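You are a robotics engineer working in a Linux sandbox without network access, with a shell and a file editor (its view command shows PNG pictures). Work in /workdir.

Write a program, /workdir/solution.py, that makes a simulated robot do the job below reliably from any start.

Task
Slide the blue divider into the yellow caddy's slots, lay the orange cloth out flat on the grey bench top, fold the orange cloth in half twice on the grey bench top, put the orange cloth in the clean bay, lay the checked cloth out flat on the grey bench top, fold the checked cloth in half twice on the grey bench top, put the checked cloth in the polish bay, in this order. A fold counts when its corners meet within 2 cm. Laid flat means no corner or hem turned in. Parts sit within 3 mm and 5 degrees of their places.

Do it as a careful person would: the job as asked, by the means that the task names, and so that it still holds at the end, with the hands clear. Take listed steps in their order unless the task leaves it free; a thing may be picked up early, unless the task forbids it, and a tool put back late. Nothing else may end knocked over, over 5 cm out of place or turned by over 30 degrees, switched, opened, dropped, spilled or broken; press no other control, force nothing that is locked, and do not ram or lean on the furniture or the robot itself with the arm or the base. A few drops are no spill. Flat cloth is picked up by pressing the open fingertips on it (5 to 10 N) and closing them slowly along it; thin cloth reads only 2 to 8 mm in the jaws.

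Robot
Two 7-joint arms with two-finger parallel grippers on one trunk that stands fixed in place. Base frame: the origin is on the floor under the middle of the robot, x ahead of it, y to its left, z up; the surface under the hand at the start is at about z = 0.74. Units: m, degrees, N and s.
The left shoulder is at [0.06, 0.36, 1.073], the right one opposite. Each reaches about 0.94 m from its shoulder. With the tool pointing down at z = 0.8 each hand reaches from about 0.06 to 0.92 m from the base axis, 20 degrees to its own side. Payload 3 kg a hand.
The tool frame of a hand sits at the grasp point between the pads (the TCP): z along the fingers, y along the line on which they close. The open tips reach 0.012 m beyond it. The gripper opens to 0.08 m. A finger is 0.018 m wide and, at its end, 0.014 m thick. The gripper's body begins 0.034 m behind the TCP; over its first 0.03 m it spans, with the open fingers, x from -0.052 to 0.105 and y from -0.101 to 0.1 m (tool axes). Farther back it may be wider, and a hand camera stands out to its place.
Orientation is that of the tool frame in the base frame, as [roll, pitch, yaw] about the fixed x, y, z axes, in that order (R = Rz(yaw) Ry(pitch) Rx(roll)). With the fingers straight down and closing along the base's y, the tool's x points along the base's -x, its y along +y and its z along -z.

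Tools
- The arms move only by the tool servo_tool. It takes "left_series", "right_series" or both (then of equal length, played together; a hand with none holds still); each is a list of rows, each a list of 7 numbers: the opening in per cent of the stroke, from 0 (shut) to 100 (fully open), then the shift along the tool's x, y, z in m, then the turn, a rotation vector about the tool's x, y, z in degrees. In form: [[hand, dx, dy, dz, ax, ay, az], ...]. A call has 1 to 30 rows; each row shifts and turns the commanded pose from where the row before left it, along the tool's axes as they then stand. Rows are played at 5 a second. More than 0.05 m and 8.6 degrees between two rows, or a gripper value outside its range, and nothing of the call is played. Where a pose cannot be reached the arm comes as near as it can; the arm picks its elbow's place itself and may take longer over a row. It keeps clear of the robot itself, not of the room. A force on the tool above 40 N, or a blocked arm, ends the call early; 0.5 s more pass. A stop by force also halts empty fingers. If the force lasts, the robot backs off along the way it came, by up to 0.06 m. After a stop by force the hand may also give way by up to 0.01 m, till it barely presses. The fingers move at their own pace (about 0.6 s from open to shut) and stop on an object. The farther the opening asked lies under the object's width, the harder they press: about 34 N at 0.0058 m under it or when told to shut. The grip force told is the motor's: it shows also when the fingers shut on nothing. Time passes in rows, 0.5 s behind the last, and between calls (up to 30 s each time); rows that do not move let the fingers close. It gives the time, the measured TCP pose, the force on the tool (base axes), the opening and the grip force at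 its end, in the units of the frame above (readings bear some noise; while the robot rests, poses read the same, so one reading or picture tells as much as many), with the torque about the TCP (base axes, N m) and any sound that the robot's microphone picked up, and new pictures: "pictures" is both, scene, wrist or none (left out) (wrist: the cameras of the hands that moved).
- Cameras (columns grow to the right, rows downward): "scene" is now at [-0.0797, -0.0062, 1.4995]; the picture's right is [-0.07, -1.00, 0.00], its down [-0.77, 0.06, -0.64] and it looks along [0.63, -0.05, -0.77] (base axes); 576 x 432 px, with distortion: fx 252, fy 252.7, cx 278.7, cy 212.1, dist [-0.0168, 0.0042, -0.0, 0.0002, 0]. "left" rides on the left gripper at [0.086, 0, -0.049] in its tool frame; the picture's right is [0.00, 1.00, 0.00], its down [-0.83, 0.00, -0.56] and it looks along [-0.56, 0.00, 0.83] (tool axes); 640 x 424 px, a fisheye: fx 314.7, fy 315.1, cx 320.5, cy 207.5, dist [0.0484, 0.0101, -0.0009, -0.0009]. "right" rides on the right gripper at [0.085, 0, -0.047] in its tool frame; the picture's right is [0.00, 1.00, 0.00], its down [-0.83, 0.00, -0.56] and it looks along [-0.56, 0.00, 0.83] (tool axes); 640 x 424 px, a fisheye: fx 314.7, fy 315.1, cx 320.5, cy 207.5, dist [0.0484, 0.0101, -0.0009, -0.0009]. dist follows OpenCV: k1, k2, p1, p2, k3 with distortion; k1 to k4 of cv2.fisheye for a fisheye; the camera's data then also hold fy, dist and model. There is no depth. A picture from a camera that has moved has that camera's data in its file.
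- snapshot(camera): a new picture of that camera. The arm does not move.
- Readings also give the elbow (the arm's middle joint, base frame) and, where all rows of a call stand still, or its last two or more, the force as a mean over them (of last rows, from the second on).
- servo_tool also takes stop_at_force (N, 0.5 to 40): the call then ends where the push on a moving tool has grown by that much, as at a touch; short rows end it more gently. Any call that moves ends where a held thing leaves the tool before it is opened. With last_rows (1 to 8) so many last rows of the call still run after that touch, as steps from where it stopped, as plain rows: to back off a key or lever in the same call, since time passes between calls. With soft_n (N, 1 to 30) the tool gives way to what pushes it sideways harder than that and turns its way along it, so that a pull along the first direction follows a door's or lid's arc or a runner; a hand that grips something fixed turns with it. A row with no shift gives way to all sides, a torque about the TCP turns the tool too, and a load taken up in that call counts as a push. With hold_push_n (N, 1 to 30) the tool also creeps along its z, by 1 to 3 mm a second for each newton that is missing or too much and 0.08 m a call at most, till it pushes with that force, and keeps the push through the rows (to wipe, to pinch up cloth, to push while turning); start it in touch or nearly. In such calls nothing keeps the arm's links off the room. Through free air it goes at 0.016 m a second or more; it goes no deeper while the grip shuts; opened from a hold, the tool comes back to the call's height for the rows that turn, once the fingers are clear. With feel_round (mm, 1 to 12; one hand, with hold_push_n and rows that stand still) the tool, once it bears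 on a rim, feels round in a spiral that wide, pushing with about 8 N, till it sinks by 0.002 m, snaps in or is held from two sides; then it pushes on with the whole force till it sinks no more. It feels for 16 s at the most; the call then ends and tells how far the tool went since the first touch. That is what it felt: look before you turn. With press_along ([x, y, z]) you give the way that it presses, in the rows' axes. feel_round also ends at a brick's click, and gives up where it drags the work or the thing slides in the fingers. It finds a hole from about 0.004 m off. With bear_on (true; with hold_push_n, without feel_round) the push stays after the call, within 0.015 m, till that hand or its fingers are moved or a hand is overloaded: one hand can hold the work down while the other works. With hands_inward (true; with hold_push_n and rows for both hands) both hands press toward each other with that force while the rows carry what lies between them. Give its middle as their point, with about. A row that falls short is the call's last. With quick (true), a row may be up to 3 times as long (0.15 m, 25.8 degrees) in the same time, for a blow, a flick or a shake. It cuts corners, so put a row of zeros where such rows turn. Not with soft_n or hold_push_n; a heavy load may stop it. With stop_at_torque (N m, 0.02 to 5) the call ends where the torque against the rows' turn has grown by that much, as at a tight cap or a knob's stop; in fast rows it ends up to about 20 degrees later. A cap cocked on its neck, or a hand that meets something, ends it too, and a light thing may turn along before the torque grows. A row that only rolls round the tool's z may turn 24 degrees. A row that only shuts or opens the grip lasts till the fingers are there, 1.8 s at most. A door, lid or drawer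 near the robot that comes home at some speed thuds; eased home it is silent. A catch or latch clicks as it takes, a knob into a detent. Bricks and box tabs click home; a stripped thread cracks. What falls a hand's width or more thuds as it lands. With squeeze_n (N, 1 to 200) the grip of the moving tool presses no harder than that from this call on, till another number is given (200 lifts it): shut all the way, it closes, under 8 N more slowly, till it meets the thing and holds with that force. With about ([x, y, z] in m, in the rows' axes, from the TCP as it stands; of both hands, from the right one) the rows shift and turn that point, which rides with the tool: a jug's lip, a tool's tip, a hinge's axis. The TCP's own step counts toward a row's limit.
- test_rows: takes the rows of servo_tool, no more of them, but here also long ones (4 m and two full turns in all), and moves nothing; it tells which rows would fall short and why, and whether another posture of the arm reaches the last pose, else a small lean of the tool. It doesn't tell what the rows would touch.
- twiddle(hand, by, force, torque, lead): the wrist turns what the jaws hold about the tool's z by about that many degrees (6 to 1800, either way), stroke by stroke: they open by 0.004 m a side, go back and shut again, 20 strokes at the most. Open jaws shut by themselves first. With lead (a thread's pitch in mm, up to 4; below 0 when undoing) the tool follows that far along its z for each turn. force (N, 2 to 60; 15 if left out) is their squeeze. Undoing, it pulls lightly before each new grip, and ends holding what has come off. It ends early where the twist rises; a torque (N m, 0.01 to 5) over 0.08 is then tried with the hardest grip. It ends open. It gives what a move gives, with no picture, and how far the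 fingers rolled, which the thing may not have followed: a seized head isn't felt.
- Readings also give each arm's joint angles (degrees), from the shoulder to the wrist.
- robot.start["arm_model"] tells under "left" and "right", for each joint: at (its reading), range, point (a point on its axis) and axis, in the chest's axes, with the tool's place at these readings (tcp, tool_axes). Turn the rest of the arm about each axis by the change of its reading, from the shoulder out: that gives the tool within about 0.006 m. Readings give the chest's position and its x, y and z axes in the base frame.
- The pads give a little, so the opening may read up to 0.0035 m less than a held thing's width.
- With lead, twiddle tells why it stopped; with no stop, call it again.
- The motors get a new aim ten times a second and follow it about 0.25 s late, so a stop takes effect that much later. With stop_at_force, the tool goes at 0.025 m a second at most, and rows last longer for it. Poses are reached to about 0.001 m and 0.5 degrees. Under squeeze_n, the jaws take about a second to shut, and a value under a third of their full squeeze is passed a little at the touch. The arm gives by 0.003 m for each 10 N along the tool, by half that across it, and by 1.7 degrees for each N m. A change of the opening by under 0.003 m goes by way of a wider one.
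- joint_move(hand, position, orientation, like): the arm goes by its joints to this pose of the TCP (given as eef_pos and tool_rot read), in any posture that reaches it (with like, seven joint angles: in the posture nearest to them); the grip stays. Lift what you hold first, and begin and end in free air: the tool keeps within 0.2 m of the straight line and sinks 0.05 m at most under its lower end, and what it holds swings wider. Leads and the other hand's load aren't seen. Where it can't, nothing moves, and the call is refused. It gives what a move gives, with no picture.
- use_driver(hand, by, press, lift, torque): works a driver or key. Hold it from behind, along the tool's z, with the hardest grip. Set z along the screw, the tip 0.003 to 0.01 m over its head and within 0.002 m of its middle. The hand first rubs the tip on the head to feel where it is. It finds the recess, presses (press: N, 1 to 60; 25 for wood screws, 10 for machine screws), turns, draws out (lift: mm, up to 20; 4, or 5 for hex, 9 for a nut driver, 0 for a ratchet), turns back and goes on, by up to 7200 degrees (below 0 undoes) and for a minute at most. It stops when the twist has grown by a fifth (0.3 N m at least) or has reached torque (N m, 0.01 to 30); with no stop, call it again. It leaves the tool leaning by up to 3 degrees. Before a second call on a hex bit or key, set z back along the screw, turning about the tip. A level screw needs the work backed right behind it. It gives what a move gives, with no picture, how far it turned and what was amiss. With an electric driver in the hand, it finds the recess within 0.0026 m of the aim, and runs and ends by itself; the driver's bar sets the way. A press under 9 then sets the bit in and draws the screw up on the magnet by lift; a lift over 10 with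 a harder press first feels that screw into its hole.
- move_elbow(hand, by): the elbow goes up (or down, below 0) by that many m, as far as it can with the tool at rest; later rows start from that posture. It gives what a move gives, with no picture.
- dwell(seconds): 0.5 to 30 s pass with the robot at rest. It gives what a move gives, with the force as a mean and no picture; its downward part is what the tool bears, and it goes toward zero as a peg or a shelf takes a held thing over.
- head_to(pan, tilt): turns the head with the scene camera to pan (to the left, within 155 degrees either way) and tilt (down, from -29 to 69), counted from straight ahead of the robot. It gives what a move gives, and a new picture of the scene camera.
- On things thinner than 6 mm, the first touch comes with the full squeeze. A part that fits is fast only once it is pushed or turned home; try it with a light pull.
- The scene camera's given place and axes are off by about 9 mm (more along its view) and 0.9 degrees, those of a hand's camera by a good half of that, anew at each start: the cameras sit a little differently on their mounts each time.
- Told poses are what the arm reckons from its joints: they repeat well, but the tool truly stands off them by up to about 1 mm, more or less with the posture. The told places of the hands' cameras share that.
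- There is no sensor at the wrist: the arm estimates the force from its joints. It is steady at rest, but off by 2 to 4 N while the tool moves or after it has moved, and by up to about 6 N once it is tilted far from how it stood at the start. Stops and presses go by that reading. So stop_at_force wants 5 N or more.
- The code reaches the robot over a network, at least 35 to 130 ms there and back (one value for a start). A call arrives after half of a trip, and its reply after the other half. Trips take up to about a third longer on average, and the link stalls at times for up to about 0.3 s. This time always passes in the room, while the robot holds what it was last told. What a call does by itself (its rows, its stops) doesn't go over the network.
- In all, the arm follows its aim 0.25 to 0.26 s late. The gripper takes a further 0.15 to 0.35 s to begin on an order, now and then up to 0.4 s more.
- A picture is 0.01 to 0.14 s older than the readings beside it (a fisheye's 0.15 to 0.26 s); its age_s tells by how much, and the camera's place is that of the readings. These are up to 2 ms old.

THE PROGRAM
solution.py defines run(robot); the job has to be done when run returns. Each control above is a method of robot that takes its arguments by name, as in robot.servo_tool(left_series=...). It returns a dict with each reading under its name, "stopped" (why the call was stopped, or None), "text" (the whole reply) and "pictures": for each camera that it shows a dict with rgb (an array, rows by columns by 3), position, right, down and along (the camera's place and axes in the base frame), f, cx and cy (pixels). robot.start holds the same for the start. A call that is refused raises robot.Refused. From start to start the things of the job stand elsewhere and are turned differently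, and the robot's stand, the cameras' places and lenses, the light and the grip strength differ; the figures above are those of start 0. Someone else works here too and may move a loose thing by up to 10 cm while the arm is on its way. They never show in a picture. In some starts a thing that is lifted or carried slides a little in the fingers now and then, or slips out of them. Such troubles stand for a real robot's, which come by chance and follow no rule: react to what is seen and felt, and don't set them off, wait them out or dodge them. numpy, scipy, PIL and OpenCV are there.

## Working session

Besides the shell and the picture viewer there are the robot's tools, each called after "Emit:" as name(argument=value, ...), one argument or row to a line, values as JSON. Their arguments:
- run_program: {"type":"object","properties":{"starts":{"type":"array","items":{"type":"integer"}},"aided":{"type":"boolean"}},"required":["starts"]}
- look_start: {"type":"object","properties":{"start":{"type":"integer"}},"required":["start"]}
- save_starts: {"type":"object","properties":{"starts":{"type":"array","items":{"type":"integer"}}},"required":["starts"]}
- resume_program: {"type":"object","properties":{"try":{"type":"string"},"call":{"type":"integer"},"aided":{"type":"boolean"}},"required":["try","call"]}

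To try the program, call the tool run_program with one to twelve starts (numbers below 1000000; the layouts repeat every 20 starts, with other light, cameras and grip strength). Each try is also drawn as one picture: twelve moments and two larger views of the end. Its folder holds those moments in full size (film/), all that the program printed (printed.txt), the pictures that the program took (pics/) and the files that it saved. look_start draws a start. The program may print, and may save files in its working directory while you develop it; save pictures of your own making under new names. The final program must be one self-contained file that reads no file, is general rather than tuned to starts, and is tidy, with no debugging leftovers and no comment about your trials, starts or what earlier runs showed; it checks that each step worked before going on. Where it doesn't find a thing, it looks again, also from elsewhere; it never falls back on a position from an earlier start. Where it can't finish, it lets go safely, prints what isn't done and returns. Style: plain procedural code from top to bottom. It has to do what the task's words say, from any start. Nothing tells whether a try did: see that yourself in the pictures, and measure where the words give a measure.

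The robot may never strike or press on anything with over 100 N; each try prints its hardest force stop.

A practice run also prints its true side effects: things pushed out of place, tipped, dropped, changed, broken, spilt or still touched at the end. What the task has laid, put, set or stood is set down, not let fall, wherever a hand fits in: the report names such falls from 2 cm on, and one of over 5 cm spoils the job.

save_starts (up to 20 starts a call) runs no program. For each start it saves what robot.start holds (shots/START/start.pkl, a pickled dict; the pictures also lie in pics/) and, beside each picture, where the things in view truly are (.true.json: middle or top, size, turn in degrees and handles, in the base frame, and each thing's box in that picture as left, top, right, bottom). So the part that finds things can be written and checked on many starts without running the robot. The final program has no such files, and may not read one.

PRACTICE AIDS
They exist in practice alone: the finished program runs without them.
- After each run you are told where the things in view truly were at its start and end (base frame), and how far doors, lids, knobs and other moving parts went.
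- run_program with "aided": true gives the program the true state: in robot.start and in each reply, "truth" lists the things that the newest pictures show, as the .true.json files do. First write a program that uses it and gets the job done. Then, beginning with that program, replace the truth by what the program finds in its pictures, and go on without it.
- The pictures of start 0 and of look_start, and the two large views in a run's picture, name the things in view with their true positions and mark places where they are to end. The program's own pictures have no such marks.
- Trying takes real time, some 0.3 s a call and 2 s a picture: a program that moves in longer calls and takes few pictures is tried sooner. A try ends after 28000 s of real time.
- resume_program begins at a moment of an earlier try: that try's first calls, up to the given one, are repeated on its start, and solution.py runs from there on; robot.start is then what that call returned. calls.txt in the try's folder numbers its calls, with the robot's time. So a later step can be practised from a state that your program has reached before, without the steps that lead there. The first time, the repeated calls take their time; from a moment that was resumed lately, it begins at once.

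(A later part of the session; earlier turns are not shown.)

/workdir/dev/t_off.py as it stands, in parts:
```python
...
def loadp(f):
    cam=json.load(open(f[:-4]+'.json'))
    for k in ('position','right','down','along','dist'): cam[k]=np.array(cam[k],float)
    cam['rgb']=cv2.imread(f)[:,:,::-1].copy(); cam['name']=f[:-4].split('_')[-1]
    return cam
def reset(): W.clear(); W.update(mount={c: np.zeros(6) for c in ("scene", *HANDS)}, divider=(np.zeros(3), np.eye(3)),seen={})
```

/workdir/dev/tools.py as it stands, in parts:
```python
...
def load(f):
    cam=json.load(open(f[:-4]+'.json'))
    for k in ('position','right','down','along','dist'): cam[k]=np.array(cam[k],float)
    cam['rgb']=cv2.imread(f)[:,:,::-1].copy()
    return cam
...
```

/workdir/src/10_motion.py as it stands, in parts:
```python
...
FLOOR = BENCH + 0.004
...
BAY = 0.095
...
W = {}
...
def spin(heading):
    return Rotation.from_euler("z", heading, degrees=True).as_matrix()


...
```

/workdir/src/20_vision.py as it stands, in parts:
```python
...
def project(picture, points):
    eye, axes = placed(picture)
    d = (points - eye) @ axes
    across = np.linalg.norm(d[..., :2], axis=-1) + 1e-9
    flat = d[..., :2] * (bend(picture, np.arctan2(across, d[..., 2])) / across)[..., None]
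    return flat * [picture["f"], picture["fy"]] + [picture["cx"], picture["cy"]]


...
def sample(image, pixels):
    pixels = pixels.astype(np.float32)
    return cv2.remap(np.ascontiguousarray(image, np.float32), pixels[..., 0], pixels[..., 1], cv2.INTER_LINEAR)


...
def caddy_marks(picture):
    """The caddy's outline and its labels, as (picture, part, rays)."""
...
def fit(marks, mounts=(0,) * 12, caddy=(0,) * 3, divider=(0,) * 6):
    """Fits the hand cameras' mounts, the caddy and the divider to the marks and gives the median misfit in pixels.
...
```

```bash
cd /workdir && cat src/20_vision.py
```

```text
# ---------------------------------------------------------------- seeing

def photo(camera):
    return W["robot"].snapshot(camera=camera)["pictures"][camera] | {"name": camera}


def placed(picture, mount=None):
    """The camera's place and axes, corrected for how it sits on its mount (mm, degrees)."""
    mount = W["mount"][picture["name"]] if mount is None else mount
    axes = np.stack([picture["right"], picture["down"], picture["along"]], 1)
    return picture["position"] + axes @ mount[:3] / 1000, axes @ Rotation.from_rotvec(mount[3:], degrees=True).as_matrix()


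def bend(picture, angle):
    """How far from the picture's middle, in focal lengths, a ray at this angle to the axis shows."""
    k = picture["dist"]
    if picture["model"] == "fisheye":
        return angle * np.polyval([k[3], k[2], k[1], k[0], 1], angle ** 2)
    slope = np.tan(np.minimum(angle, 1.1))
    return slope * np.polyval([k[4], k[1], k[0], 1], slope ** 2)


def project(picture, points):
    eye, axes = placed(picture)
    d = (points - eye) @ axes
    across = np.linalg.norm(d[..., :2], axis=-1) + 1e-9
    flat = d[..., :2] * (bend(picture, np.arctan2(across, d[..., 2])) / across)[..., None]
    return flat * [picture["f"], picture["fy"]] + [picture["cx"], picture["cy"]]


def sights(picture, pixels):
    """Unit rays through these pixels, in the camera's axes."""
    flat = (pixels - [picture["cx"], picture["cy"]]) / [picture["f"], picture["fy"]]
    radius = np.linalg.norm(flat, axis=-1) + 1e-9
    angles = np.linspace(0, 1.5, 1500)
    angle = np.interp(radius, bend(picture, angles), angles)
    return np.column_stack([flat * (np.sin(angle) / radius)[:, None], np.cos(angle)])


def on_level(picture, rays, z):
    eye, axes = placed(picture)
    d = rays @ axes.T
    return eye[:2] + d[:, :2] * ((z - eye[2]) / np.minimum(d[:, 2], -1e-3))[:, None]


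def balanced(rgb):
    """The colours as floats, scaled so that the prevailing grey is 1 in each of them."""
    rgb = cv2.GaussianBlur(rgb.astype(np.float32), (0, 0), 0.7)
    some = rgb[::4, ::4].reshape(-1, 3)
    total = some.sum(1, keepdims=True)
    grey = some[(np.abs(some / total.clip(1) - 1 / 3).max(1) < 0.12) & (total[:, 0] > 90)]
    return rgb / (np.median(grey, axis=0) if len(grey) else 100.0)


def blobs(mask, least):
    """The connected parts of a mask with at least so many pixels, the largest first."""
    count, labels, stats, _ = cv2.connectedComponentsWithStats(mask.astype(np.uint8))
    areas = stats[:, cv2.CC_STAT_AREA]
    return [labels == i for i in sorted(range(1, count), key=lambda i: -areas[i]) if areas[i] >= least]


def rim_of(mask):
    rims, _ = cv2.findContours(mask.astype(np.uint8), cv2.RETR_EXTERNAL, cv2.CHAIN_APPROX_NONE)
    return max(rims, key=len)[:, 0]


def filled(mask):
    return cv2.fillPoly(np.zeros(mask.shape, np.uint8), [rim_of(mask)], 1) > 0


def grown(mask, by):
    return cv2.dilate(mask.astype(np.uint8), cv2.getStructuringElement(cv2.MORPH_ELLIPSE, (2 * by + 1,) * 2)) > 0


def sample(image, pixels):
    pixels = pixels.astype(np.float32)
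    return cv2.remap(np.ascontiguousarray(image, np.float32), pixels[..., 0], pixels[..., 1], cv2.INTER_LINEAR)


def edge_sights(picture, mask, value, count):
    """Rays along the mask's rim, through the places where the value falls most steeply outward."""
    rim = rim_of(mask).astype(float)
    along = np.roll(rim, -3, 0) - np.roll(rim, 3, 0)
    out = along[:, ::-1] * [-1, 1] / np.linalg.norm(along, axis=1, keepdims=True).clip(1e-6)
    inside = np.flatnonzero(((rim > 4) & (rim < np.array(mask.shape[::-1]) - 5)).all(1))
    pick = inside[::max(1, len(inside) // count)]
    if len(pick) < 10:
        return np.zeros((0, 3))
    offsets = np.arange(-3, 3.01, 0.25)
    fall = -np.diff(sample(value, rim[pick, None] + offsets[:, None] * out[pick, None]), axis=1)
    fall = (fall - 0.4 * fall.max(1, keepdims=True)).clip(0) + 1e-9
    return sights(picture, rim[pick] + (fall @ (offsets[1:] - 0.125) / fall.sum(1))[:, None] * out[pick])


def middle_of(picture, mask, z):
    return on_level(picture, sights(picture, np.column_stack([columns, rows])[::5]), z).mean(0)


def top_view(picture, x_range, y_range, z, cell):
    """The picture laid on a level plane: rows run along x, columns along y. Also where it shows that plane."""
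    x, y = np.meshgrid(np.arange(*x_range, cell), np.arange(*y_range, cell), indexing="ij")
    pixels = project(picture, np.stack([x, y, np.full_like(x, z)], -1))
    clear = np.zeros(picture["rgb"].shape[:2], np.float32)
    clear[3:-3, 3:-3] = 1
    if picture["model"] == "fisheye":
        # The hand's own open fingers and palm.
        for side in (-1, 1):
            finger = np.array([[70, 70], [185, 70], [280, 160], [330, 160], [330, 260], [70, 260]]) * [side, 1]
            cv2.fillPoly(clear, [(finger + [picture["cx"], picture["cy"]]).astype(np.int32)], 0)
        clear[int(picture["cy"]) + 150:] = 0
    return sample(picture["rgb"], pixels), sample(clear, pixels) > 0.99


# ---------------------------------------------------------------- the caddy and the divider in pictures

def caddy_marks(picture):
    """The caddy's outline and its labels, as (picture, part, rays)."""
    tone = balanced(picture["rgb"])
    value = (tone[..., 0] + tone[..., 1]) / 2 - tone[..., 2]
    yellow = (value > 0.45 * (tone.mean(2) + 0.05)) & (tone[..., 1] > 0.6 * tone[..., 0])
    parts = blobs(yellow, 600)
    if not parts:
        return []
    marks = []
    for part in parts[:2]:
        if part.sum() > 0.3 * parts[0].sum():
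            whole = filled(part)
            marks.append((picture, "caddy", edge_sights(picture, whole, value, 160)))
            for label in blobs(whole & ~yellow & (tone[..., 2] > 0.8) & (tone[..., 0] > 0.8), 200)[:2]:
                marks.append((picture, "label", edge_sights(picture, filled(label), tone[..., 2], 80)))
    return [mark for mark in marks if len(mark[2])]


def divider_marks(picture, near, within):
    """The outline of the blue thing that shows within so many metres of a point."""
    tone = balanced(picture["rgb"])
    value = tone[..., 2] - (tone[..., 0] + tone[..., 1]) / 2
    blue = (value > 0.55 * (tone.mean(2) + 0.08)) & (tone[..., 2] > 1.4 * tone[..., 1])
    for part in blobs(blue, 150):
        middle = middle_of(picture, part, near[2])
        if np.linalg.norm(middle - near[:2]) < within and middle[0] > W["front"]:
            rays = edge_sights(picture, filled(part), value, 200)
            return [(picture, "divider", rays)] if len(rays) else []
    return []


def box(middle, axes, size):
    signs = np.array([[a, b, c] for a in (-1, 1) for b in (-1, 1) for c in (-1, 1)])
    return middle + (signs * size / 2) @ axes.T


def misfit(eye, rays, corners):
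    """The angle by which each ray passes outside the convex body with these corners."""
    d = corners - eye
    d /= np.linalg.norm(d, axis=1, keepdims=True)
    ahead = unit(d.mean(0))
    side = np.cross(ahead, [0.6, 0.8, 0.0])
    flat = np.column_stack([d @ side, d @ np.cross(ahead, side)]) / (d @ ahead).clip(0.02)[:, None]
    ring = d[cv2.convexHull(flat.astype(np.float32), returnPoints=False)[:, 0]]
    normals = np.cross(ring, np.roll(ring, -1, 0))
    normals /= (np.linalg.norm(normals, axis=1) + 1e-12)[:, None] * np.where(normals @ ahead > 0, -1, 1)[:, None]
    return (rays @ normals.T).max(1)


def fit(marks, mounts=(0,) * 12, caddy=(0,) * 3, divider=(0,) * 6):
    """Fits the hand cameras' mounts, the caddy and the divider to the marks and gives the median misfit in pixels.

    The other arguments tell how far each number is likely to be off (mm, degrees); 0 holds it fixed.
    """
    slack = np.array([*mounts, *caddy, *divider], float)
    free = slack > 0

    def state(values):
        x = np.zeros(len(slack))
        x[free] = values
        middle, axes = W["divider"]
        return {"mount": W["mount"] | {"left": W["mount"]["left"] + x[:6], "right": W["mount"]["right"] + x[6:12]},
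                "caddy": W["caddy"] + x[12:15] / [1000, 1000, 1],
                "divider": (middle + axes @ x[15:18] / 1000, axes @ Rotation.from_rotvec(x[18:], degrees=True).as_matrix())}

    def errors(values):
        s = state(values)
        middle, axes = np.array([*s["caddy"][:2], FLOOR]), spin(s["caddy"][2])
        bodies = {"caddy": [box(middle + [0, 0, BENCH + CADDY[2] / 2 - FLOOR], axes, CADDY)],
                  "label": [box(middle + end * BAY * axes[:, 0], axes, LABEL) for end in (-1, 1)],
                  "divider": [box(*s["divider"], DIVIDER)]}
        out = []
        for picture, part, rays in marks:
            eye, turn = placed(picture, s["mount"][picture["name"]])
            out.append(picture["f"] * np.min([misfit(eye, rays @ turn.T, body) for body in bodies[part]], axis=0))
        return np.concatenate(out)

    def softened(values, scale):
        e = errors(values)
        return np.concatenate([np.sign(e) * scale * np.sqrt(np.log1p((e / scale) ** 2)), 2 * values / slack[free]])

    values = np.zeros(free.sum())
    for scale in (10.0, 2.5, 0.7):
        values = least_squares(softened, values, args=(scale,), max_nfev=15, xtol=1e-4, ftol=1e-4).x
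    error = np.median(np.abs(errors(values)))
    W.update(state(values))
    return error


def guess_caddy(marks):
    """Takes the caddy's place roughly from its outline in one picture."""
    points = np.vstack([on_level(picture, rays, BENCH + 0.04) for picture, part, rays in marks if part == "caddy"])
    middle, (a, b), angle = cv2.minAreaRect(points.astype(np.float32))
    W["caddy"] = np.array([*middle, wrap(angle if a > b else angle + 90, 0, 180)])


def in_caddy(along, across=0.0):
    """A point given in the caddy's own axes."""
    return W["caddy"][:2] + spin(W["caddy"][2])[:2, :2] @ [along, across]


def read_labels(picture):
    """Which end of the caddy each bay is at: POLISH is the longer word."""
    spans = {}
    for end in (-1, 1):
        a, b = np.meshgrid(np.linspace(-0.013, 0.013, 27), np.linspace(-0.056, 0.056, 225), indexing="ij")
        spots = W["caddy"][:2] + np.stack([a + end * BAY, b], -1) @ spin(W["caddy"][2])[:2, :2].T
        grey = sample(picture["rgb"].mean(2), project(picture, np.dstack([spots, np.full_like(a, FLOOR)])))
        darkest = grey.min(0)
        ink = np.flatnonzero(darkest < (np.percentile(darkest, 20) + np.percentile(grey, 90)) / 2)
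        spans[end] = np.ptp(ink) if len(ink) else 0
    log("labels", spans)  #DEV
    polish = max(spans, key=spans.get)
    W["bay"] = {"polish": polish * BAY, "clean": -polish * BAY}


def find_bench_edges(picture):
    """The bench's front edge and its right edge, behind which a wall stands."""
    x, y = W["caddy"][:2]
    cell = 0.002
    view, clear = top_view(picture, (x - 0.36, x + 0.25), (y - 1.0, y - 0.13), BENCH, cell)
    shade = np.log(cv2.GaussianBlur(view, (0, 0), 1.0) + 5)
    step = np.where(clear[6:] & clear[:-6], (shade[6:] - shade[:-6]).mean(2), 0)
    front = np.argmax(np.percentile(step[:170, -200:], 30, axis=1)) + 3
    step = np.where(clear[:, 6:] & clear[:, :-6], np.linalg.norm(shade[:, 6:] - shade[:, :-6], axis=2), 0)
    side = np.argmax(np.percentile(step[front + 5:front + 200, :-130], 30, axis=0)) + 3
    W["front"], W["wall"] = x - 0.36 + front * cell, y - 1.0 + side * cell


def survey():
    """Finds the caddy and the bench's edges, and learns from them how the hand cameras sit."""
    marks = caddy_marks(W["robot"].start["pictures"]["scene"] | {"name": "scene"})
    for pan, tilt in ((15, 50), (45, 45), (-30, 45)):
        if not marks:
            W["now"] = W["robot"].head_to(pan=pan, tilt=tilt)
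            marks = caddy_marks(photo("scene"))
    if not marks:
        return False
    guess_caddy(marks)
    fit(marks, caddy=(50, 50, 20))
    x, y = W["caddy"][:2]
    tour = [(lens_at(x, y + 0.08, 1.22, 0), lens_at(x - 0.05, y - 0.40, 1.27, 0)),
            (lens_at(x - 0.13, y + 0.10, 1.08, -60, -10), lens_at(x - 0.05, y - 0.36, 1.12, 60, -5)),
            (lens_at(x + 0.08, y + 0.02, 1.03, -90), lens_at(x + 0.05, y - 0.42, 1.00, 100, 10)),
            (lens_at(x - 0.01, y + 0.01, 1.13, -170), None)]
    pictures = []
    for left, right in tour:
        travel({"left": left, "right": resting("right") if right is None else right}, rest=2)
        pictures += [photo(hand) for hand in (HANDS if right is not None else ["left"])]
    marks = [mark for picture in pictures for mark in caddy_marks(picture)]
    if not marks:
        return False
    error = fit(marks, mounts=(6, 6, 6, 0.6, 0.6, 0.6) * 2, caddy=(50, 50, 20))
    find_bench_edges(pictures[1])
    read_labels(pictures[4])
    log("survey", round(error, 2), np.round(W["caddy"], 4), "true", truth("yellow wiper caddy")["centre"], "front %.3f wall %.3f" % (W["front"], W["wall"]), W["bay"], np.round(W["mount"]["left"], 1), np.round(W["mount"]["right"], 1))  #DEV
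    return error < 1.5
```

```bash
cd /workdir && cat src/30_divider.py src/40_cloth.py src/90_run.py
```

```text
# ---------------------------------------------------------------- the divider

def divider_heading():
    return bearing(W["divider"][1][:, 0])


def find_divider():
    """Looks for the divider from above with the left hand. True if it is found standing upright."""
    x, y = W["caddy"][:2]
    upright = BENCH + 0.006 + DIVIDER[2] / 2
    for dx, dy in ((0, 0.08), (0, 0.30), (0.12, 0.15), (0, -0.15)):
        travel({"left": lens_at(x + dx, y + dy, 1.20, 0), "right": resting("right")}, rest=2)
        picture = photo("left")
        marks = divider_marks(picture, np.array([x + dx, y + dy, upright]), 0.45)
        if marks:
            middle, (a, b), angle = cv2.minAreaRect(on_level(picture, marks[0][2], upright).astype(np.float32))
            W["divider"] = (np.array([*middle, upright]), spin(wrap(angle if a > b else angle + 90, -20, 180)))
            error = fit(marks, divider=(30, 30, 0, 0, 0, 20))
            log("divider found", round(error, 2), np.round(W["divider"][0], 4), round(divider_heading(), 1), truth("blue divider"))  #DEV
            if error < 1.0:
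                return True
    return False


def take_divider():
    """Grips the upright divider by the middle of its top edge and lifts it over the caddy's height."""
    for _ in range(4):
        middle, heading = W["divider"][0], divider_heading()
        W["opening"]["left"] = STROKE
        travel({"left": np.array([*middle[:2], middle[2] + 0.10, heading, 0, 0])}, rest=2)
        marks = divider_marks(photo("left"), middle, 0.15)
        if not marks or fit(marks, divider=(30, 30, 1, 1, 1, 20)) > 2:
            return False
        log("divider near", np.round(W["divider"][0], 4), round(divider_heading(), 1), truth("blue divider"))  #DEV
        if np.linalg.norm(W["divider"][0] - middle) < 0.012:
            break
    middle = W["divider"][0]
    hold = np.array([*middle[:2], middle[2] + 0.017, divider_heading(), 0, 0])
    W["opening"]["left"] = 0.04
    move({"left": raised(hold, 0.035)})
    if move({"left": hold}, step=0.005, stop_at_force=10):
        grip(["left"], 0.0)
        if 0.001 < width("left") < 0.008 and move({"left": raised(hold, 0.07)}, step=0.015):
            return True
    grip(["left"], 0.04)
    return False


def insert_divider():
    """Measures the held divider against the caddy with both hand cameras and lowers it into the slots."""
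    seat = FLOOR + DIVIDER[2] / 2
    held = (np.array([0, 0, 0.017]), np.diag([-1.0, 1.0, -1.0]))

    def hand_pose(xy, z):
        """The hand's pose that puts the divider's middle there, level and along the slots."""
        axes = spin(W["caddy"][2] - 90) @ held[1].T
        heading, pitch, roll = Rotation.from_matrix(axes * [-1, 1, -1]).as_euler("ZYX", degrees=True)
        return np.array([*(np.array([*xy, z]) - axes @ held[0]), heading, -pitch, roll])

    for nudge in ((0, 0), (0, 0), (1.2, 0), (-1.2, 0), (0, 1.5), (0, -1.5), (2.4, 0), (-2.4, 0)):
        x, y = W["caddy"][:2]
        move({"left": hand_pose([x, y], seat + 0.072), "right": lens_at(x - 0.25, y - 0.13, 1.00, 28, 5)}, step=0.03, rest=2)
        if width("left") < 0.001:
            return False
        hand = pose("left")
        W["divider"] = (hand[:3] + tool_axes(hand) @ held[0], tool_axes(hand) @ held[1])
        pictures = [photo("left"), photo("right")]
        marks = [mark for picture in pictures for mark in caddy_marks(picture)]
        fit(marks, caddy=(50, 50, 20))
        marks += [mark for picture in pictures for mark in divider_marks(picture, W["divider"][0], 0.15)]
        fit([mark for mark in marks if mark[1] == "divider" and mark[0]["name"] == "right"] or marks, divider=(20, 0, 20, 0, 20, 0))
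        error = fit(marks, mounts=(1, 1, 1, 0.15, 0.15, 0.15) * 2, caddy=(5, 5, 2), divider=(20, 0.2, 20, 0.2, 20, 0.2))
        held = (tool_axes(hand).T @ (W["divider"][0] - hand[:3]), tool_axes(hand).T @ W["divider"][1])
        log("held", round(error, 2), [m[1] for m in marks], "caddy", np.round(W["caddy"], 4), "div", np.round(W["divider"][0], 4), np.round(held[0], 4), np.round(hand_pose([x, y], 0)[3:], 1), truth("blue divider"))  #DEV
        goal = in_caddy(nudge[0] / 1000, nudge[1] / 1000)
        move({"left": hand_pose(goal, seat + 0.072)}, step=0.02)
        for height in (0.060, 0.057):
            move({"left": hand_pose(goal, seat + height)}, step=0.005, rest=1)
        say("aimed", ["left"])  #DEV
        move({"left": hand_pose(goal, seat + 0.030)}, step=0.002, stop_at_force=6)
        if pose("left")[2] < hand_pose(goal, seat + 0.035)[2]:
            move({"left": hand_pose(goal, seat - 0.006)}, step=0.004, stop_at_force=10)
            say("pushed", ["left"])  #DEV
            if pose("left")[2] < hand_pose(goal, seat + 0.004)[2]:
                grip(["left"], 0.04)
                return True
        say("blocked", ["left"])  #DEV
        move({"left": np.array([*pose("left")[:2], hand[2], *pose("left")[3:]])}, step=0.015)
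    return False


def divider_seated():
    """Looks whether the divider stands in its slots, all the way down."""
    x, y = W["caddy"][:2]
    seat = np.array([x, y, FLOOR + DIVIDER[2] / 2])
    W["opening"]["left"] = STROKE
    move({"left": raised(pose("left"), 0.06)})
    travel({"left": lens_at(x - 0.16, y + 0.02, 1.00, 0, -5), "right": resting("right")}, rest=2)
    picture = photo("left")
    marks = divider_marks(picture, seat, 0.06)
    if not marks:
        return False
    W["divider"] = (seat, spin(W["caddy"][2] - 90))
    error = fit(marks, divider=(5, 2, 10, 1, 10, 2))
    tilt = np.degrees(np.arccos(min(1.0, W["divider"][1][2, 2])))
    log("seated", round(error, 2), np.round(W["divider"][0] - seat, 4), round(tilt, 1), truth("blue divider"))  #DEV
    return error < 1.5 and np.linalg.norm(W["divider"][0] - seat) < 0.004 and tilt < 3


def fit_divider():
    for _ in range(4):
        if find_divider() and take_divider() and insert_divider() and divider_seated():
            return True
    return False


# ---------------------------------------------------------------- cloths in pictures

def cloth_in(picture, name, z=BENCH + 0.003):
    """The cloth's outline on the bench as points 4 mm apart, and whether all of it shows."""
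    cell, x0, y0 = 0.002, W["front"] - 0.02, W["wall"] + 0.004
    view, clear = top_view(picture, (x0, x0 + 0.70), (y0, W["caddy"][1] + 0.25), z, cell)
    tone = cv2.GaussianBlur(balanced(view), (0, 0), 0.6)
    red, green, blue = np.moveaxis(tone / (tone.mean(2, keepdims=True) + 0.03), 2, 0)
    orange = (red - green > 0.42) & (green > 0.9 * blue)
    if name == "orange":
        mask = orange & (green < 0.66 * red)
    else:
        squares = clear & (green - red > 0.10) & (green - blue > 0.06)
        foreign = grown(orange | (green - blue > 0.45) | (blue - green > 0.2), 3)
        mask = (green - blue > 0.045) & grown(squares, 16) & ~foreign
    mask = cv2.morphologyEx((mask & clear).astype(np.uint8), cv2.MORPH_OPEN, np.ones((3, 3), np.uint8))
    parts = blobs(mask, 600)
    if not parts:
        return None, False
    part = filled(parts[0])
    rim = rim_of(part)[:, ::-1] * cell + [x0, y0]
    rim = np.mean([np.roll(rim, k, 0) for k in (-1, 0, 1)], axis=0)
    run = np.concatenate([[0], np.cumsum(np.linalg.norm(np.diff(rim, axis=0), axis=1))])
    even = np.arange(0, run[-1], 0.004)
    return np.column_stack([np.interp(even, run, rim[:, k]) for k in (0, 1)]), not (grown(part, 3) & ~clear).any()


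def area_of(outline):
    return cv2.contourArea(outline.astype(np.float32))


def centre_of(outline):
    m = cv2.moments(outline.astype(np.float32))
    return np.array([m["m10"], m["m01"]]) / m["m00"]


def look_at(name):
    """The cloth's outline, seen from above by the right hand; None if it is nowhere to be seen."""
    W["opening"].update(left=STROKE, right=STROKE)
    middle = np.array([W["front"] + 0.22, W["caddy"][1] - 0.37])
    places = [middle + d for d in ([0, 0], [0.15, -0.12], [0.15, 0.15], [-0.05, 0.28])]
    spot, outline = W["seen"].get(name, middle), None
    for _ in range(6):
        spot = np.clip(spot, [W["front"] + 0.15, W["wall"] + 0.22], [0.68, W["caddy"][1] - 0.10])
        travel({"left": resting("left"), "right": lens_at(*spot, 1.25, 0)}, rest=2)
        W["picture"] = photo("right")
        outline, whole = cloth_in(W["picture"], name)
        if outline is None:
            if not places:
                return None
            spot = places.pop(0)
            continue
        W["seen"][name] = spot = (outline.min(0) + outline.max(0)) / 2
        if whole:
            break
    snapshot_log(name, outline)  #DEV
    return outline


def rectangle_around(outline, size):
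    """The corners of the rectangle of this size whose sides run along most of the outline.

    They come as far left, far right, near right, near left; size is (along x, along y).
    """
    best = (-np.inf, None)
    for heading in np.arange(-45, 45, 1.0):
        axes = spin(heading)[:2, :2]
        points = outline @ axes
        low, high = np.percentile(points, [3, 97], axis=0)
        options = np.array([low + size / 2, (low + high) / 2, high - size / 2])
        for middle in ([a, b] for a in options[:, 0] for b in options[:, 1]):
            outside = (np.abs(points - middle) - size / 2).max(1)
            score = np.exp(-(outside / 0.006) ** 2).sum() - (outside > 0.012).sum()
            if score > best[0]:
                best = (score, (middle + np.array([[1, 1], [1, -1], [-1, -1], [-1, 1]]) * size / 2) @ axes.T)
    return best[1]


def nearest(outline, points):
    return outline[np.linalg.norm(outline[None] - points[:, None], axis=2).argmin(1)]


def own_corners(outline, corners):
    """The outline's points that stand out farthest toward the rectangle's corners."""
    outward = corners - corners.mean(0)
    return outline[(outward @ outline.T).argmax(1)]


def shortfall(outline, corners):
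    """How far the outline stays from the rectangle at its corners, and at worst along its sides."""
    sides = np.vstack([a + np.linspace(0.1, 0.9, 17)[:, None] * (b - a) for a, b in zip(corners, np.roll(corners, -1, 0))])
    return np.linalg.norm(nearest(outline, corners) - corners, axis=1), np.linalg.norm(nearest(outline, sides) - sides, axis=1).max()


# ---------------------------------------------------------------- handling cloth

def free_at(hand, xy, heading):
    """Whether the hand reaches the bench there, clear of the wall and the caddy."""
    if np.linalg.norm(xy - SHOULDER[hand]) > 0.78 or abs(heading - MID_HEADING[hand]) > 125:
        return False
    body = [[a, b] for a in (-0.105, -0.03, 0.052) for b in (-0.10, -0.05, 0, 0.05, 0.10) if a > -0.1 or abs(b) < 0.06]
    body = xy + np.array(body) @ spin(heading)[:2, :2].T
    from_caddy = np.abs((body - W["caddy"][:2]) @ spin(W["caddy"][2])[:2, :2]) - CADDY[:2] / 2
    return body[:, 1].min() > W["wall"] + 0.015 and from_caddy.max(1).min() > 0.003


def pinch(spots, opening):
    """Presses the open fingertips on the cloth at these (place, heading) and closes them along it."""
    for hand in spots:
        W["opening"][hand] = opening
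    ways = {hand: [above(xy, 0.12, heading), above(xy, 0.025, heading)] for hand, (xy, heading) in spots.items()}
    if not travel({hand: ways.get(hand, resting(hand)) for hand in HANDS}):
        return False
    move({hand: above(xy, 0.008, heading) for hand, (xy, heading) in spots.items()}, step=0.009)
    grip(spots, opening, rows=4, hold_push_n=V["push"])
    say("touch", spots)  #DEV
    if V["close"] == 0:
        grip(spots, 0.0, squeeze_n=30)
    elif V["close"] == 1:
        grip(spots, 0.0)
    elif V["close"] == 2:
        grip(spots, 0.0, rows=3, hold_push_n=V["push"], squeeze_n=30)
    else:
        grip(spots, 0.0, squeeze_n=7)
        grip(spots, 0.0, squeeze_n=200)
    say("pinch", spots)  #DEV
    if all(width(hand) > 0.0006 for hand in spots):
        return True
    let_go(spots)
    return False


def let_go(hands):
    grip(hands, 0.04)
    move({hand: raised(pose(hand), 0.05) for hand in hands}, step=0.02)


def carry(ways, **options):
    """Takes hands that hold cloth through their poses. Where that is cut short, they sink to the last one."""
    if move(ways, **options):
        return True
    move({hand: np.atleast_2d(way)[-1] for hand, way in ways.items()}, step=0.03)
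    return False


def clear_away(name):
    """Moves this cloth to the far right, out of the space in which the other one is folded."""
    goal = np.array([min(W["front"] + 0.46, 0.80), W["wall"] + 0.125])
    for _ in range(3):
        outline = look_at(name)
        if outline is None or not ((outline[:, 0] < W["front"] + 0.42) & (outline[:, 1] > W["wall"] + 0.27)).any():
            return
        spot = centre_of(outline)
        spot[1] = max(spot[1], W["wall"] + 0.125)
        if pinch({"right": (spot, 0.0)}, 0.06):
            carry({"right": [above(spot, 0.20, 0), above(goal, 0.20, 0), above(goal, 0.035, 0)]})
            let_go(["right"])
            W["seen"][name] = goal


def draw_out(name, outline, held_last):
    """Lets the cloth hang from a tip and draws it out on the bench, which bares the corner farthest from it."""
    centre = centre_of(outline)
    inward = (np.roll(outline, 8, 0) + np.roll(outline, -8, 0)) / 2 - outline
    sharp = (inward * (centre - outline)).sum(1) / np.linalg.norm(centre - outline, axis=1)
    score = np.linalg.norm(outline - (centre if held_last is None else held_last), axis=1) + 3 * sharp
    for i in np.argsort(-score):
        way_in = unit(unit(centre - outline[i]) + (unit(inward[i]) if sharp[i] > 0.008 else 0))
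        spot = outline[i] + 0.022 * way_in
        headings = [h for h in (wrap(bearing(way_in) + turn, MID_HEADING["right"]) for turn in (-90, 90)) if free_at("right", spot, h)]
        if headings and spot[0] > W["front"] + 0.02:
            break
    else:
        return None
    heading = min(headings, key=lambda h: abs(h - MID_HEADING["right"]))
    log("draw", np.round(spot, 3), round(heading))  #DEV
    if not pinch({"right": (spot, heading)}, 0.04):
        return outline[i]
    length = CLOTH[name] * 2 ** 0.5
    start = np.array([W["front"] + 0.21, W["caddy"][1] - 0.17])
    end = start - [0, length + 0.02]
    turned = 0.0 if toward(heading + 90) @ way_in > 0 else 180.0
    carry({"right": [above(spot, 0.15, heading), above((spot + start) / 2, length + 0.02, (heading + turned) / 2), above(start, length + 0.02, turned)]}, rest=2)
    cl(name, "hang")  #DEV
    carry({"right": [above(start - [0, 0.04], length - 0.06, turned), above(end + [0, 0.10], 0.04, turned), above(end, 0.008, turned)]}, step=0.035)
    let_go(["right"])
    W["seen"][name] = (start + end) / 2
    return end


def hem_grips(left, right, inward, inset):
    """Where both hands pinch a hem with these ends, or None if they can't."""
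    along = unit(left - right)
    spots = {"left": (left - 0.017 * along + inset * inward, wrap(bearing(-along), MID_HEADING["left"])),
             "right": (right + 0.017 * along + inset * inward, wrap(bearing(along), MID_HEADING["right"]))}
    apart = spots["left"][0] - spots["right"][0]
    if np.linalg.norm(apart) > 0.195 and apart[1] > 0.115 and all(free_at(hand, *spots[hand]) for hand in HANDS):
        return spots
    return None


def best_hem(outline, corners):
    """The best hem for both hands, as (what its ends lack of being corners, grips, direction into the cloth)."""
    hems = []
    for i in range(4):
        side = corners[[i, (i + 1) % 4]]
        along = unit(side[0] - side[1])
        across = unit(corners.mean(0) - side.mean(0))
        # A point of the hem itself serves better than one that lies as far inward.
        lack = np.array([np.hypot((outline - corner) @ along, 1.6 * (outline - corner) @ across) for corner in side])
        ends = sorted(outline[lack.argmin(1)], key=lambda p: -p[1])
        if np.linalg.norm(ends[0] - ends[1]) > 0.1:
            inward = toward(bearing(ends[0] - ends[1]) + 90)
            inward *= np.sign(inward @ across)
            spots = hem_grips(*ends, inward, V["inset"])
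            if spots:
                hems.append((lack.min(1).sum(), spots, inward))
    return hems


def spread(name, spots, inward):
    """Lifts the cloth by a hem until it hangs free, and lays it down again with that hem leading."""
    if not pinch(spots, V["opening"]):
        return False
    side = CLOTH[name]
    apart = np.linalg.norm(spots["left"][0] - spots["right"][0])
    lead = -np.sign(inward[0])
    middle = np.array([W["front"] + 0.055 + side / 2, W["caddy"][1] - 0.215 - side / 2])
    start, end = middle[0] - lead * (side / 2 + 0.02), middle[0] + lead * (side / 2 - V["inset"])

    def both(x, height, apart):
        return above([x, middle[1] + apart / 2], height, -90), above([x, middle[1] - apart / 2], height, 90)

    def ways(*pairs):
        return dict(zip(HANDS, zip(*pairs)))

    lifted = tuple(above(spots[hand][0], 0.12, spots[hand][1]) for hand in HANDS)
    if carry(ways(lifted, both(start + lead * 0.04, side + 0.03, apart), both(start, side + 0.02, apart))):
        say("hung")  #DEV
        if V["taut"]:
            move(ways(both(start, side + 0.02, side - 0.02)), step=0.004, stop_at_force=5)
            apart = pose("left")[1] - pose("right")[1] - 0.003
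            say("taut")  #DEV
        cl(name, "hang")  #DEV
    carry(ways(both(start + lead * 0.03, side - 0.05, apart), both(end - lead * 0.05, 0.035, apart), both(end, 0.005, apart)), step=0.03)
    say("laid")  #DEV
    let_go(HANDS)
    W["seen"][name] = middle
    return np.array([end, middle[1]])


def lay_flat(name):
    """Spreads the cloth until it lies flat and square to the robot. Gives its outline and corners."""
    held_last, best, stalled = None, 0.0, 0
    for turn in range(V["rounds"] + 1):
        outline = look_at(name)
        if outline is None:
            return None
        corners = rectangle_around(outline, np.full(2, CLOTH[name]))
        at_corners, at_sides = shortfall(outline, corners)
        share = area_of(outline) / CLOTH[name] ** 2
        hems = best_hem(outline, corners)
        log("state", name, turn, "share %.2f" % share, "corners", np.round(at_corners * 1000), "sides %.0f" % (at_sides * 1000), "hems", [round(h[0], 3) for h in hems])  #DEV
        if at_corners.max() < 0.017 and at_sides < 0.013 and share > 0.93 and fold_grips(outline, corners):
            return outline, corners
        if turn == V["rounds"]:
            return None
        stalled = 0 if share > best + 0.02 else stalled + 1
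        best = max(best, share)
        lack, spots, inward = min(hems, key=lambda hem: hem[0], default=(1, None, None))
        if lack < 0.16 and stalled < 3:
            laid = spread(name, spots, inward)
            held_last = held_last if laid is False else laid
        else:
            held_last, best, stalled = draw_out(name, outline, held_last), 0.0, 0
    return None


def fold_grips(outline, corners):
    tips = own_corners(outline, corners)
    return hem_grips(tips[0], tips[1], unit(corners[3] - corners[0]), V["inset"])


def fold_over(spots, goals, height, last):
    """Carries pinched places to their goals along an arc and lets go."""
    ways = {}
    for hand, (xy, heading) in spots.items():
        side = np.sign(toward(heading + 90) @ (goals[hand] - xy))
        ways[hand] = [above(xy + (goals[hand] - xy) * (1 - np.cos(np.pi * t)) / 2, height * np.sin(np.pi * t) + last * t, heading, 0, -side * V["lean"] * t)
                      for t in np.linspace(0, 1, 13)[1:]]
    done = carry(ways, step=0.03, rest=1)
    say("over", spots)  #DEV
    photo("right"); cl(W["name"], "held")  #DEV
    grip(spots, 0.04)
    photo("right"); cl(W["name"], "open")  #DEV
    let_go(spots)
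    return done


def fold_twice(name, outline, corners):
    """Folds the far half onto the near one, then the right half onto the left one."""
    side = CLOTH[name]
    spots = fold_grips(outline, corners)
    tips = own_corners(outline, corners)
    back = unit(corners[3] - corners[0])
    shift = (tips[2] + tips[3]) / 2 - V["short"] * back - (spots["left"][0] + spots["right"][0]) / 2
    if not pinch(spots, V["opening"]):
        return None
    photo("right")  #DEV
    fold_over(spots, {hand: spots[hand][0] + shift for hand in HANDS}, 0.36 * side, 0.010)
    outline = look_at(name)
    corners = rectangle_around(outline, np.array([side / 2, side]))
    log("fold1", np.round(shortfall(outline, corners)[0] * 1000), np.round(cv2.minAreaRect(outline.astype(np.float32))[1], 3))  #DEV
    if shortfall(outline, corners)[0].max() > 0.05:
        return None
    left, right = nearest(outline, np.array([corners[0] + corners[3], corners[1] + corners[2]]) / 2)
    way = unit(corners[0] - corners[1])
    spots = {"right": (right + V["inset"] * way, bearing(way) - 90)}
    if not pinch(spots, V["opening"]):
        return None
    photo("right")  #DEV
    fold_over(spots, {"right": left - V["short"] * way}, 0.33 * side, 0.014)
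    outline = look_at(name)
    corners = rectangle_around(outline, np.full(2, side / 2))
    log("fold2", np.round(shortfall(outline, corners)[0] * 1000), np.round(cv2.minAreaRect(outline.astype(np.float32))[1], 3))  #DEV
    return outline, corners


def stow(name, bay, outline, corners):
    """Takes the folded cloth by its open edge and lays it into its bay."""
    way = unit(corners[0] - corners[1])
    edge = nearest(outline, (corners[:1] + corners[3:]) / 2)[0]
    spot, heading = edge - 0.03 * way, bearing(way) - 90
    if not pinch({"left": (spot, heading)}, 0.045):
        return False
    photo("left")  #DEV
    turned, length = W["caddy"][2], CLOTH[name] / 2 - 0.02
    along = W["bay"][bay]
    move({"left": [above(spot, 0.08, heading), above(spot, length + 0.08, heading), above(in_caddy(along, -0.06), length + 0.08, turned)]}, step=0.03, rest=2)
    photo("left"); cl(name, "carried")  #DEV
    move({"left": [above(in_caddy(along, -0.06), length + 0.02, turned), above(in_caddy(along, 0.02), 0.05, turned), above(in_caddy(along, 0.045), 0.03, turned)]}, step=0.015)
    say("in bay", ["left"])  #DEV
    grip(["left"], 0.03)
    move({"left": raised(pose("left"), 0.10)}, step=0.02)
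    W["opening"]["left"] = STROKE
    travel({"left": lens_at(*in_caddy(along), 1.08, 0)}, rest=2)
    photo("left"); cl(name, "stowed")  #DEV
    return True


# ---------------------------------------------------------------- the job

V = {}


def run(robot):
    robot = Spy(robot)  #DEV
    W.update(robot=robot, now=robot.start, opening=dict.fromkeys(HANDS, STROKE), seen={},
             mount={camera: np.zeros(6) for camera in ("scene", *HANDS)}, divider=(np.zeros(3), np.eye(3)))
    i = start_no()
    V.update(push=7, rounds=6, close=i % 4, taut=i % 2, short=0.012, lean=(0, 20)[i // 6 % 2])
    V["opening"], V["inset"] = [(0.03, 0.015), (0.03, 0.028), (0.022, 0.012)][i % 3]
    log(V)
    survey()
    log("divider done", fit_divider())
    clear_away("checked")
    for name, bay in (("orange", "clean"),):
        W["name"] = name
        flat = lay_flat(name)
        if flat:
            folded = fold_twice(name, *flat)
            if folded:
                stow(name, bay, *folded)
    say("end")
```

```bash
cd /workdir && cat dev/aid.py dev/t_off.py dev/mont.py
```

```text
import time
STARTS={0: [0.543, 0.2934, 0.9866], 1: [0.4734, 0.2556, 1.0824], 2: [0.5218, 0.212, 1.0417], 3: [0.5691, 0.2068, 1.0203], 4: [0.5251, 0.1282, 0.9927], 5: [0.6208, 0.2337, 1.0762], 6: [0.5815, 0.1917, 0.9908], 7: [0.5793, 0.2485, 0.992], 8: [0.5557, 0.1659, 1.095], 9: [0.6393, 0.2428, 1.0041], 10: [0.4792, 0.0734, 0.9965], 11: [0.6127, 0.2671, 1.0768], 12: [0.5164, 0.1738, 1.0063], 13: [0.5843, 0.2169, 1.0846], 14: [0.6298, 0.282, 1.0693], 15: [0.5476, 0.2002, 1.0675], 16: [0.5257, 0.1527, 0.9993], 17: [0.534, 0.1495, 1.0515], 18: [0.5488, 0.2823, 1.0899], 19: [0.6439, 0.2283, 1.0689]}
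LOG=open("log.txt","w")
T0=time.time()
def log(*a):
    print(*a,file=LOG,flush=True)
def start_no():
    p=np.array(W["robot"].start["left_eef_pos"])
    return min(STARTS,key=lambda i:np.linalg.norm(p-STARTS[i]))
TR={}
def note(r):
    if r and r.get("truth"):
        for o in r["truth"]: TR[o["name"]]=o
def truth(name):
    t=TR.get(name)
    if name=="blue divider" and t: return (t["centre"],t["yaw"],t["tilt"])
    if name=="yellow wiper caddy" and not t: return {"centre":None}
    return t
class Spy:
    def __init__(s,r):
        s.r=r; s.start=r.start; s.Refused=r.Refused; s.n=0; note(r.start)
    def __getattr__(s,k):
        f=getattr(s.r,k)
        def g(**kw):
            out=f(**kw); s.n+=1; note(out)
            if out.get("stopped") and "as much as was asked" not in out["stopped"]: log("   STOP call",s.n,out["stopped"][:150])
            return out
        return g

def say(tag="",hands=("left","right")):
    n = W["now"]
    log(tag, "#%d t=%.0f(%.0f)" % (W["robot"].n,n["clock"],time.time()-T0), *["| %s %s F%s w%.1f" % (h[0].upper(), np.round(n[h + "_eef_pos"],4).tolist(), n[h + "_wrist_force"], 1000*n[h + "_grip_width"]) for h in hands], "elb %.2f" % n["right_elbow"][1])
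def cl(name,tag=""):
    if tag=="hang" and TR: photo("scene")
    t = truth(name+" cloth")
    if not t: return
    c=np.array(t["own_corners"])
    log("   ",tag, name[:3], np.round(c*1000).astype(int).tolist(), "open",t["lies_open"], "top",t["top_z"],"sides",np.round(1000*np.linalg.norm(c-np.roll(c,-1,0),axis=1)).astype(int).tolist())
    return c
SHOT=[0]
def snapshot_log(name,outline):
    import pickle
    SHOT[0]+=1
    say("look%02d"%SHOT[0],[])
    cl(name,"seen")
    x0,y0=W["front"]-0.03,W["wall"]
    v,_=top_view(W["picture"],(x0,x0+0.56),(y0,y0+0.72),BENCH+0.003,0.0015)
    v=np.clip(balanced(v)*130,0,255).astype(np.uint8)[:,:,::-1].copy()
    px=lambda p:(int((p[1]-y0)/0.0015),int((p[0]-x0)/0.0015))
    if outline is not None:
        for p in outline[::3]: cv2.circle(v,px(p),0,(255,255,0),-1)
    t=truth(name+" cloth")
    if t:
        for p in t["own_corners"]: cv2.circle(v,px(p),3,(0,255,255),1)
    cv2.imwrite("top%02d.png"%SHOT[0],v[::-1,::-1])
    pickle.dump(dict(name=name,outline=outline,truth=t,call=W["robot"].n,W={k:W[k] for k in ("front","wall","caddy","mount","picture")}),open("top%02d.pkl"%SHOT[0],"wb"))
import os; os.chdir('/tmp')
import sys,pickle,json,glob,time
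exec(''.join(open(f).read() for f in sorted(glob.glob('/workdir/src/[0-8]*.py'))))
def log(*a): print(*a)
def loadp(f):
    cam=json.load(open(f[:-4]+'.json'))
    for k in ('position','right','down','along','dist'): cam[k]=np.array(cam[k],float)
    cam['rgb']=cv2.imread(f)[:,:,::-1].copy(); cam['name']=f[:-4].split('_')[-1]
    return cam
def reset(): W.clear(); W.update(mount={c: np.zeros(6) for c in ("scene", *HANDS)}, divider=(np.zeros(3), np.eye(3)),seen={})
import sys, glob, cv2, numpy as np, os
def mont(files, out, cols=3, w=640):
    ims=[]
    for f in files:
        im=cv2.imread(f) if isinstance(f,str) else f
        h=int(w*0.6625)
        s=min(w/im.shape[1],h/im.shape[0])
        im=cv2.resize(im,None,fx=s,fy=s,interpolation=cv2.INTER_AREA if s<1 else cv2.INTER_CUBIC)
        c=np.zeros((h,w,3),np.uint8); c[:im.shape[0],:im.shape[1]]=im[:h,:w]
        if isinstance(f,str): cv2.putText(c,os.path.basename(f)[:-4],(5,18),0,0.55,(0,255,255),1)
        ims.append(c)
    while len(ims)%cols: ims.append(np.zeros_like(ims[0]))
    cv2.imwrite(out,np.vstack([np.hstack(ims[i:i+cols]) for i in range(0,len(ims),cols)]))
if __name__=="__main__":
    a=sys.argv[1].split(":"); d=glob.glob("/workdir/runs/%03d_start%s"%(int(a[0]),a[1] if len(a)>1 else "*"))[0]
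    files=sorted(glob.glob(d+'/pics/*.png'))
    cols=int(os.environ.get('C',3)); w=int(os.environ.get('W',640))
    if len(sys.argv)>2:
        keep=[]
        for a in sys.argv[2:]:
            if '-' in a:
                lo,hi=map(int,a.split('-')); keep+=[f for f in files if lo<=int(os.path.basename(f)[:3])<=hi]
            elif a.isdigit(): keep+=[f for f in files if int(os.path.basename(f)[:3])==int(a)]
            else: keep+=sorted(glob.glob(d+'/'+a))
        files=keep
    mont(files,'/workdir/view/m.png',cols,w); print(len(files))
```

```bash
cd /workdir && ls runs/ && ls runs/004_start0/pics runs/005_start0/pics | head -60; cat shots/0/pics/*scene*.true.json | head -c 3000
```

```text
002_start0
003_start0
004_start0
004_start10
004_start15
004_start17
005_start0
005_start1
005_start10
005_start11
005_start2
005_start3
005_start4
005_start5
005_start6
005_start7
005_start8
005_start9
runs/004_start0/pics:
000_left.json
000_left.png
000_right.json
000_right.png
000_scene.json
000_scene.png
001_left.json
001_left.png
001_right.json
001_right.png
001_scene.json
001_scene.png
002_left.json
002_left.png
003_left.json
003_left.png
004_left.json
004_left.png
004_right.json
004_right.png
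006_left.json
006_left.png
007_left.json
007_left.png
012_left.json
012_left.png
016_right.json
016_right.png
017_left.json
017_left.png
018_scene.json
018_scene.png
019_left.json
019_left.png
020_right.json
020_right.png
022_left.json
022_left.png

runs/005_start0/pics:
000_left.json
000_left.png
000_right.json
000_right.png
000_scene.json
000_scene.png
011_right.json
011_right.png
024_right.json
024_right.png
037_right.json
037_right.png
042_left.json
042_left.png
042_right.json
042_right.png
043_left.json
043_left.png
043_right.json
{"time_s": 0.0, "things": [{"name": "blue divider", "centre": [0.489, 0.421, 0.78], "size": [0.004, 0.19, 0.068], "yaw": -70.0, "tilt": 0, "foot_top_z": [0.746, 0.814], "box": [145, 201, 158, 252]}, {"name": "orange cloth", "centre": [0.412, -0.271, 0.758], "corners": [[0.37, -0.321, 0.761], [0.485, -0.351, 0.741], [0.5, -0.215, 0.741], [0.35, -0.206, 0.741]], "top_z": 0.792, "own_corners": [[0.389, -0.289, 0.741], [0.35, -0.206, 0.741], [0.438, -0.183, 0.741], [0.485, -0.351, 0.741]], "lies_open": 0.3, "box": [318, 211, 368, 254]}, {"name": "grey bench top", "top": [0.645, 0.295, 0.74], "size": [1.65, 0.78], "yaw": 90.0}, {"name": "clean bay", "top": [0.57, 0.25, 0.744], "size": [0.178, 0.188], "yaw": -180.0}, {"name": "checked cloth", "centre": [0.638, -0.255, 0.757], "corners": [[0.55, -0.213, 0.752], [0.63, -0.329, 0.744], [0.722, -0.274, 0.741], [0.63, -0.143, 0.744]], "top_z": 0.796, "own_corners": [[0.694, -0.303, 0.744], [0.683, -0.192, 0.743], [0.63, -0.143, 0.744], [0.603, -0.316, 0.745]], "lies_open": 0.27, "box": [302, 174, 347, 209]}, {"name": "polish bay", "top": [0.38, 0.25, 0.744], "size": [0.178, 0.188], "yaw": -180.0}, {"name": "yellow wiper caddy", "centre": [0.475, 0.25, 0.767], "size": [0.38, 0.2, 0.055], "yaw": -180.0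, "tilt": 0, "foot_top_z": [0.74, 0.795], "box": [156, 184, 231, 282]}, {"name": "divider rest", "centre": [0.489, 0.421, 0.751], "size": [0.04, 0.1, 0.022], "yaw": -70.0, "tilt": 0, "foot_top_z": [0.74, 0.762], "box": [153, 217, 162, 242]}]}
```

```bash
cd /workdir && cat > dev/t_lab.py <<'E'
exec(open('/workdir/dev/t_off.py').read())
def truth(n): return {"centre":None}
rows=[]
for s in (0,10,15,17):
    reset()
    d='/workdir/runs/004_start%d/pics/'%s
    tr={t['name']:t for t in json.load(open(glob.glob('/workdir/shots/%d/pics/*scene*.true.json'%s)[0]))['things']}
    W['caddy']=np.array([*tr['yellow wiper caddy']['centre'][:2],0.])
    pics=[loadp(f) for f in sorted(glob.glob(d+'00[1-4]_[lr]*.png'))]
    marks=[m for p in pics for m in caddy_marks(p)]
    print(fit(marks, mounts=(6, 6, 6, 0.6, 0.6, 0.6) * 2, caddy=(50, 50, 20)))
    row=[]
    for p in pics:
        if p['name']!='left': continue
        col=[]
        for end in (-1,1):
            a, b = np.meshgrid(np.linspace(0.02, -0.02, 80), np.linspace(0.06, -0.06, 240), indexing="ij")
            spots = W["caddy"][:2] + np.stack([a + end * BAY, b], -1) @ spin(W["caddy"][2])[:2, :2].T
            col.append(sample(p["rgb"].mean(2), project(p, np.dstack([spots, np.full_like(a, FLOOR)]))))
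        row.append(np.vstack(col))
    rows.append(np.hstack(row))
cv2.imwrite('/workdir/view/m.png',np.vstack(rows))
E
OMP_NUM_THREADS=1 python3 dev/t_lab.py
```

```text
0.3359995168724097
0.4018275695064373
0.3220581351749647
0.33219963481489706[ WARN:0@5.657] global loadsave.cpp:1063 imwrite_ Unsupported depth image for selected encoder is fallbacked to CV_8U.
```

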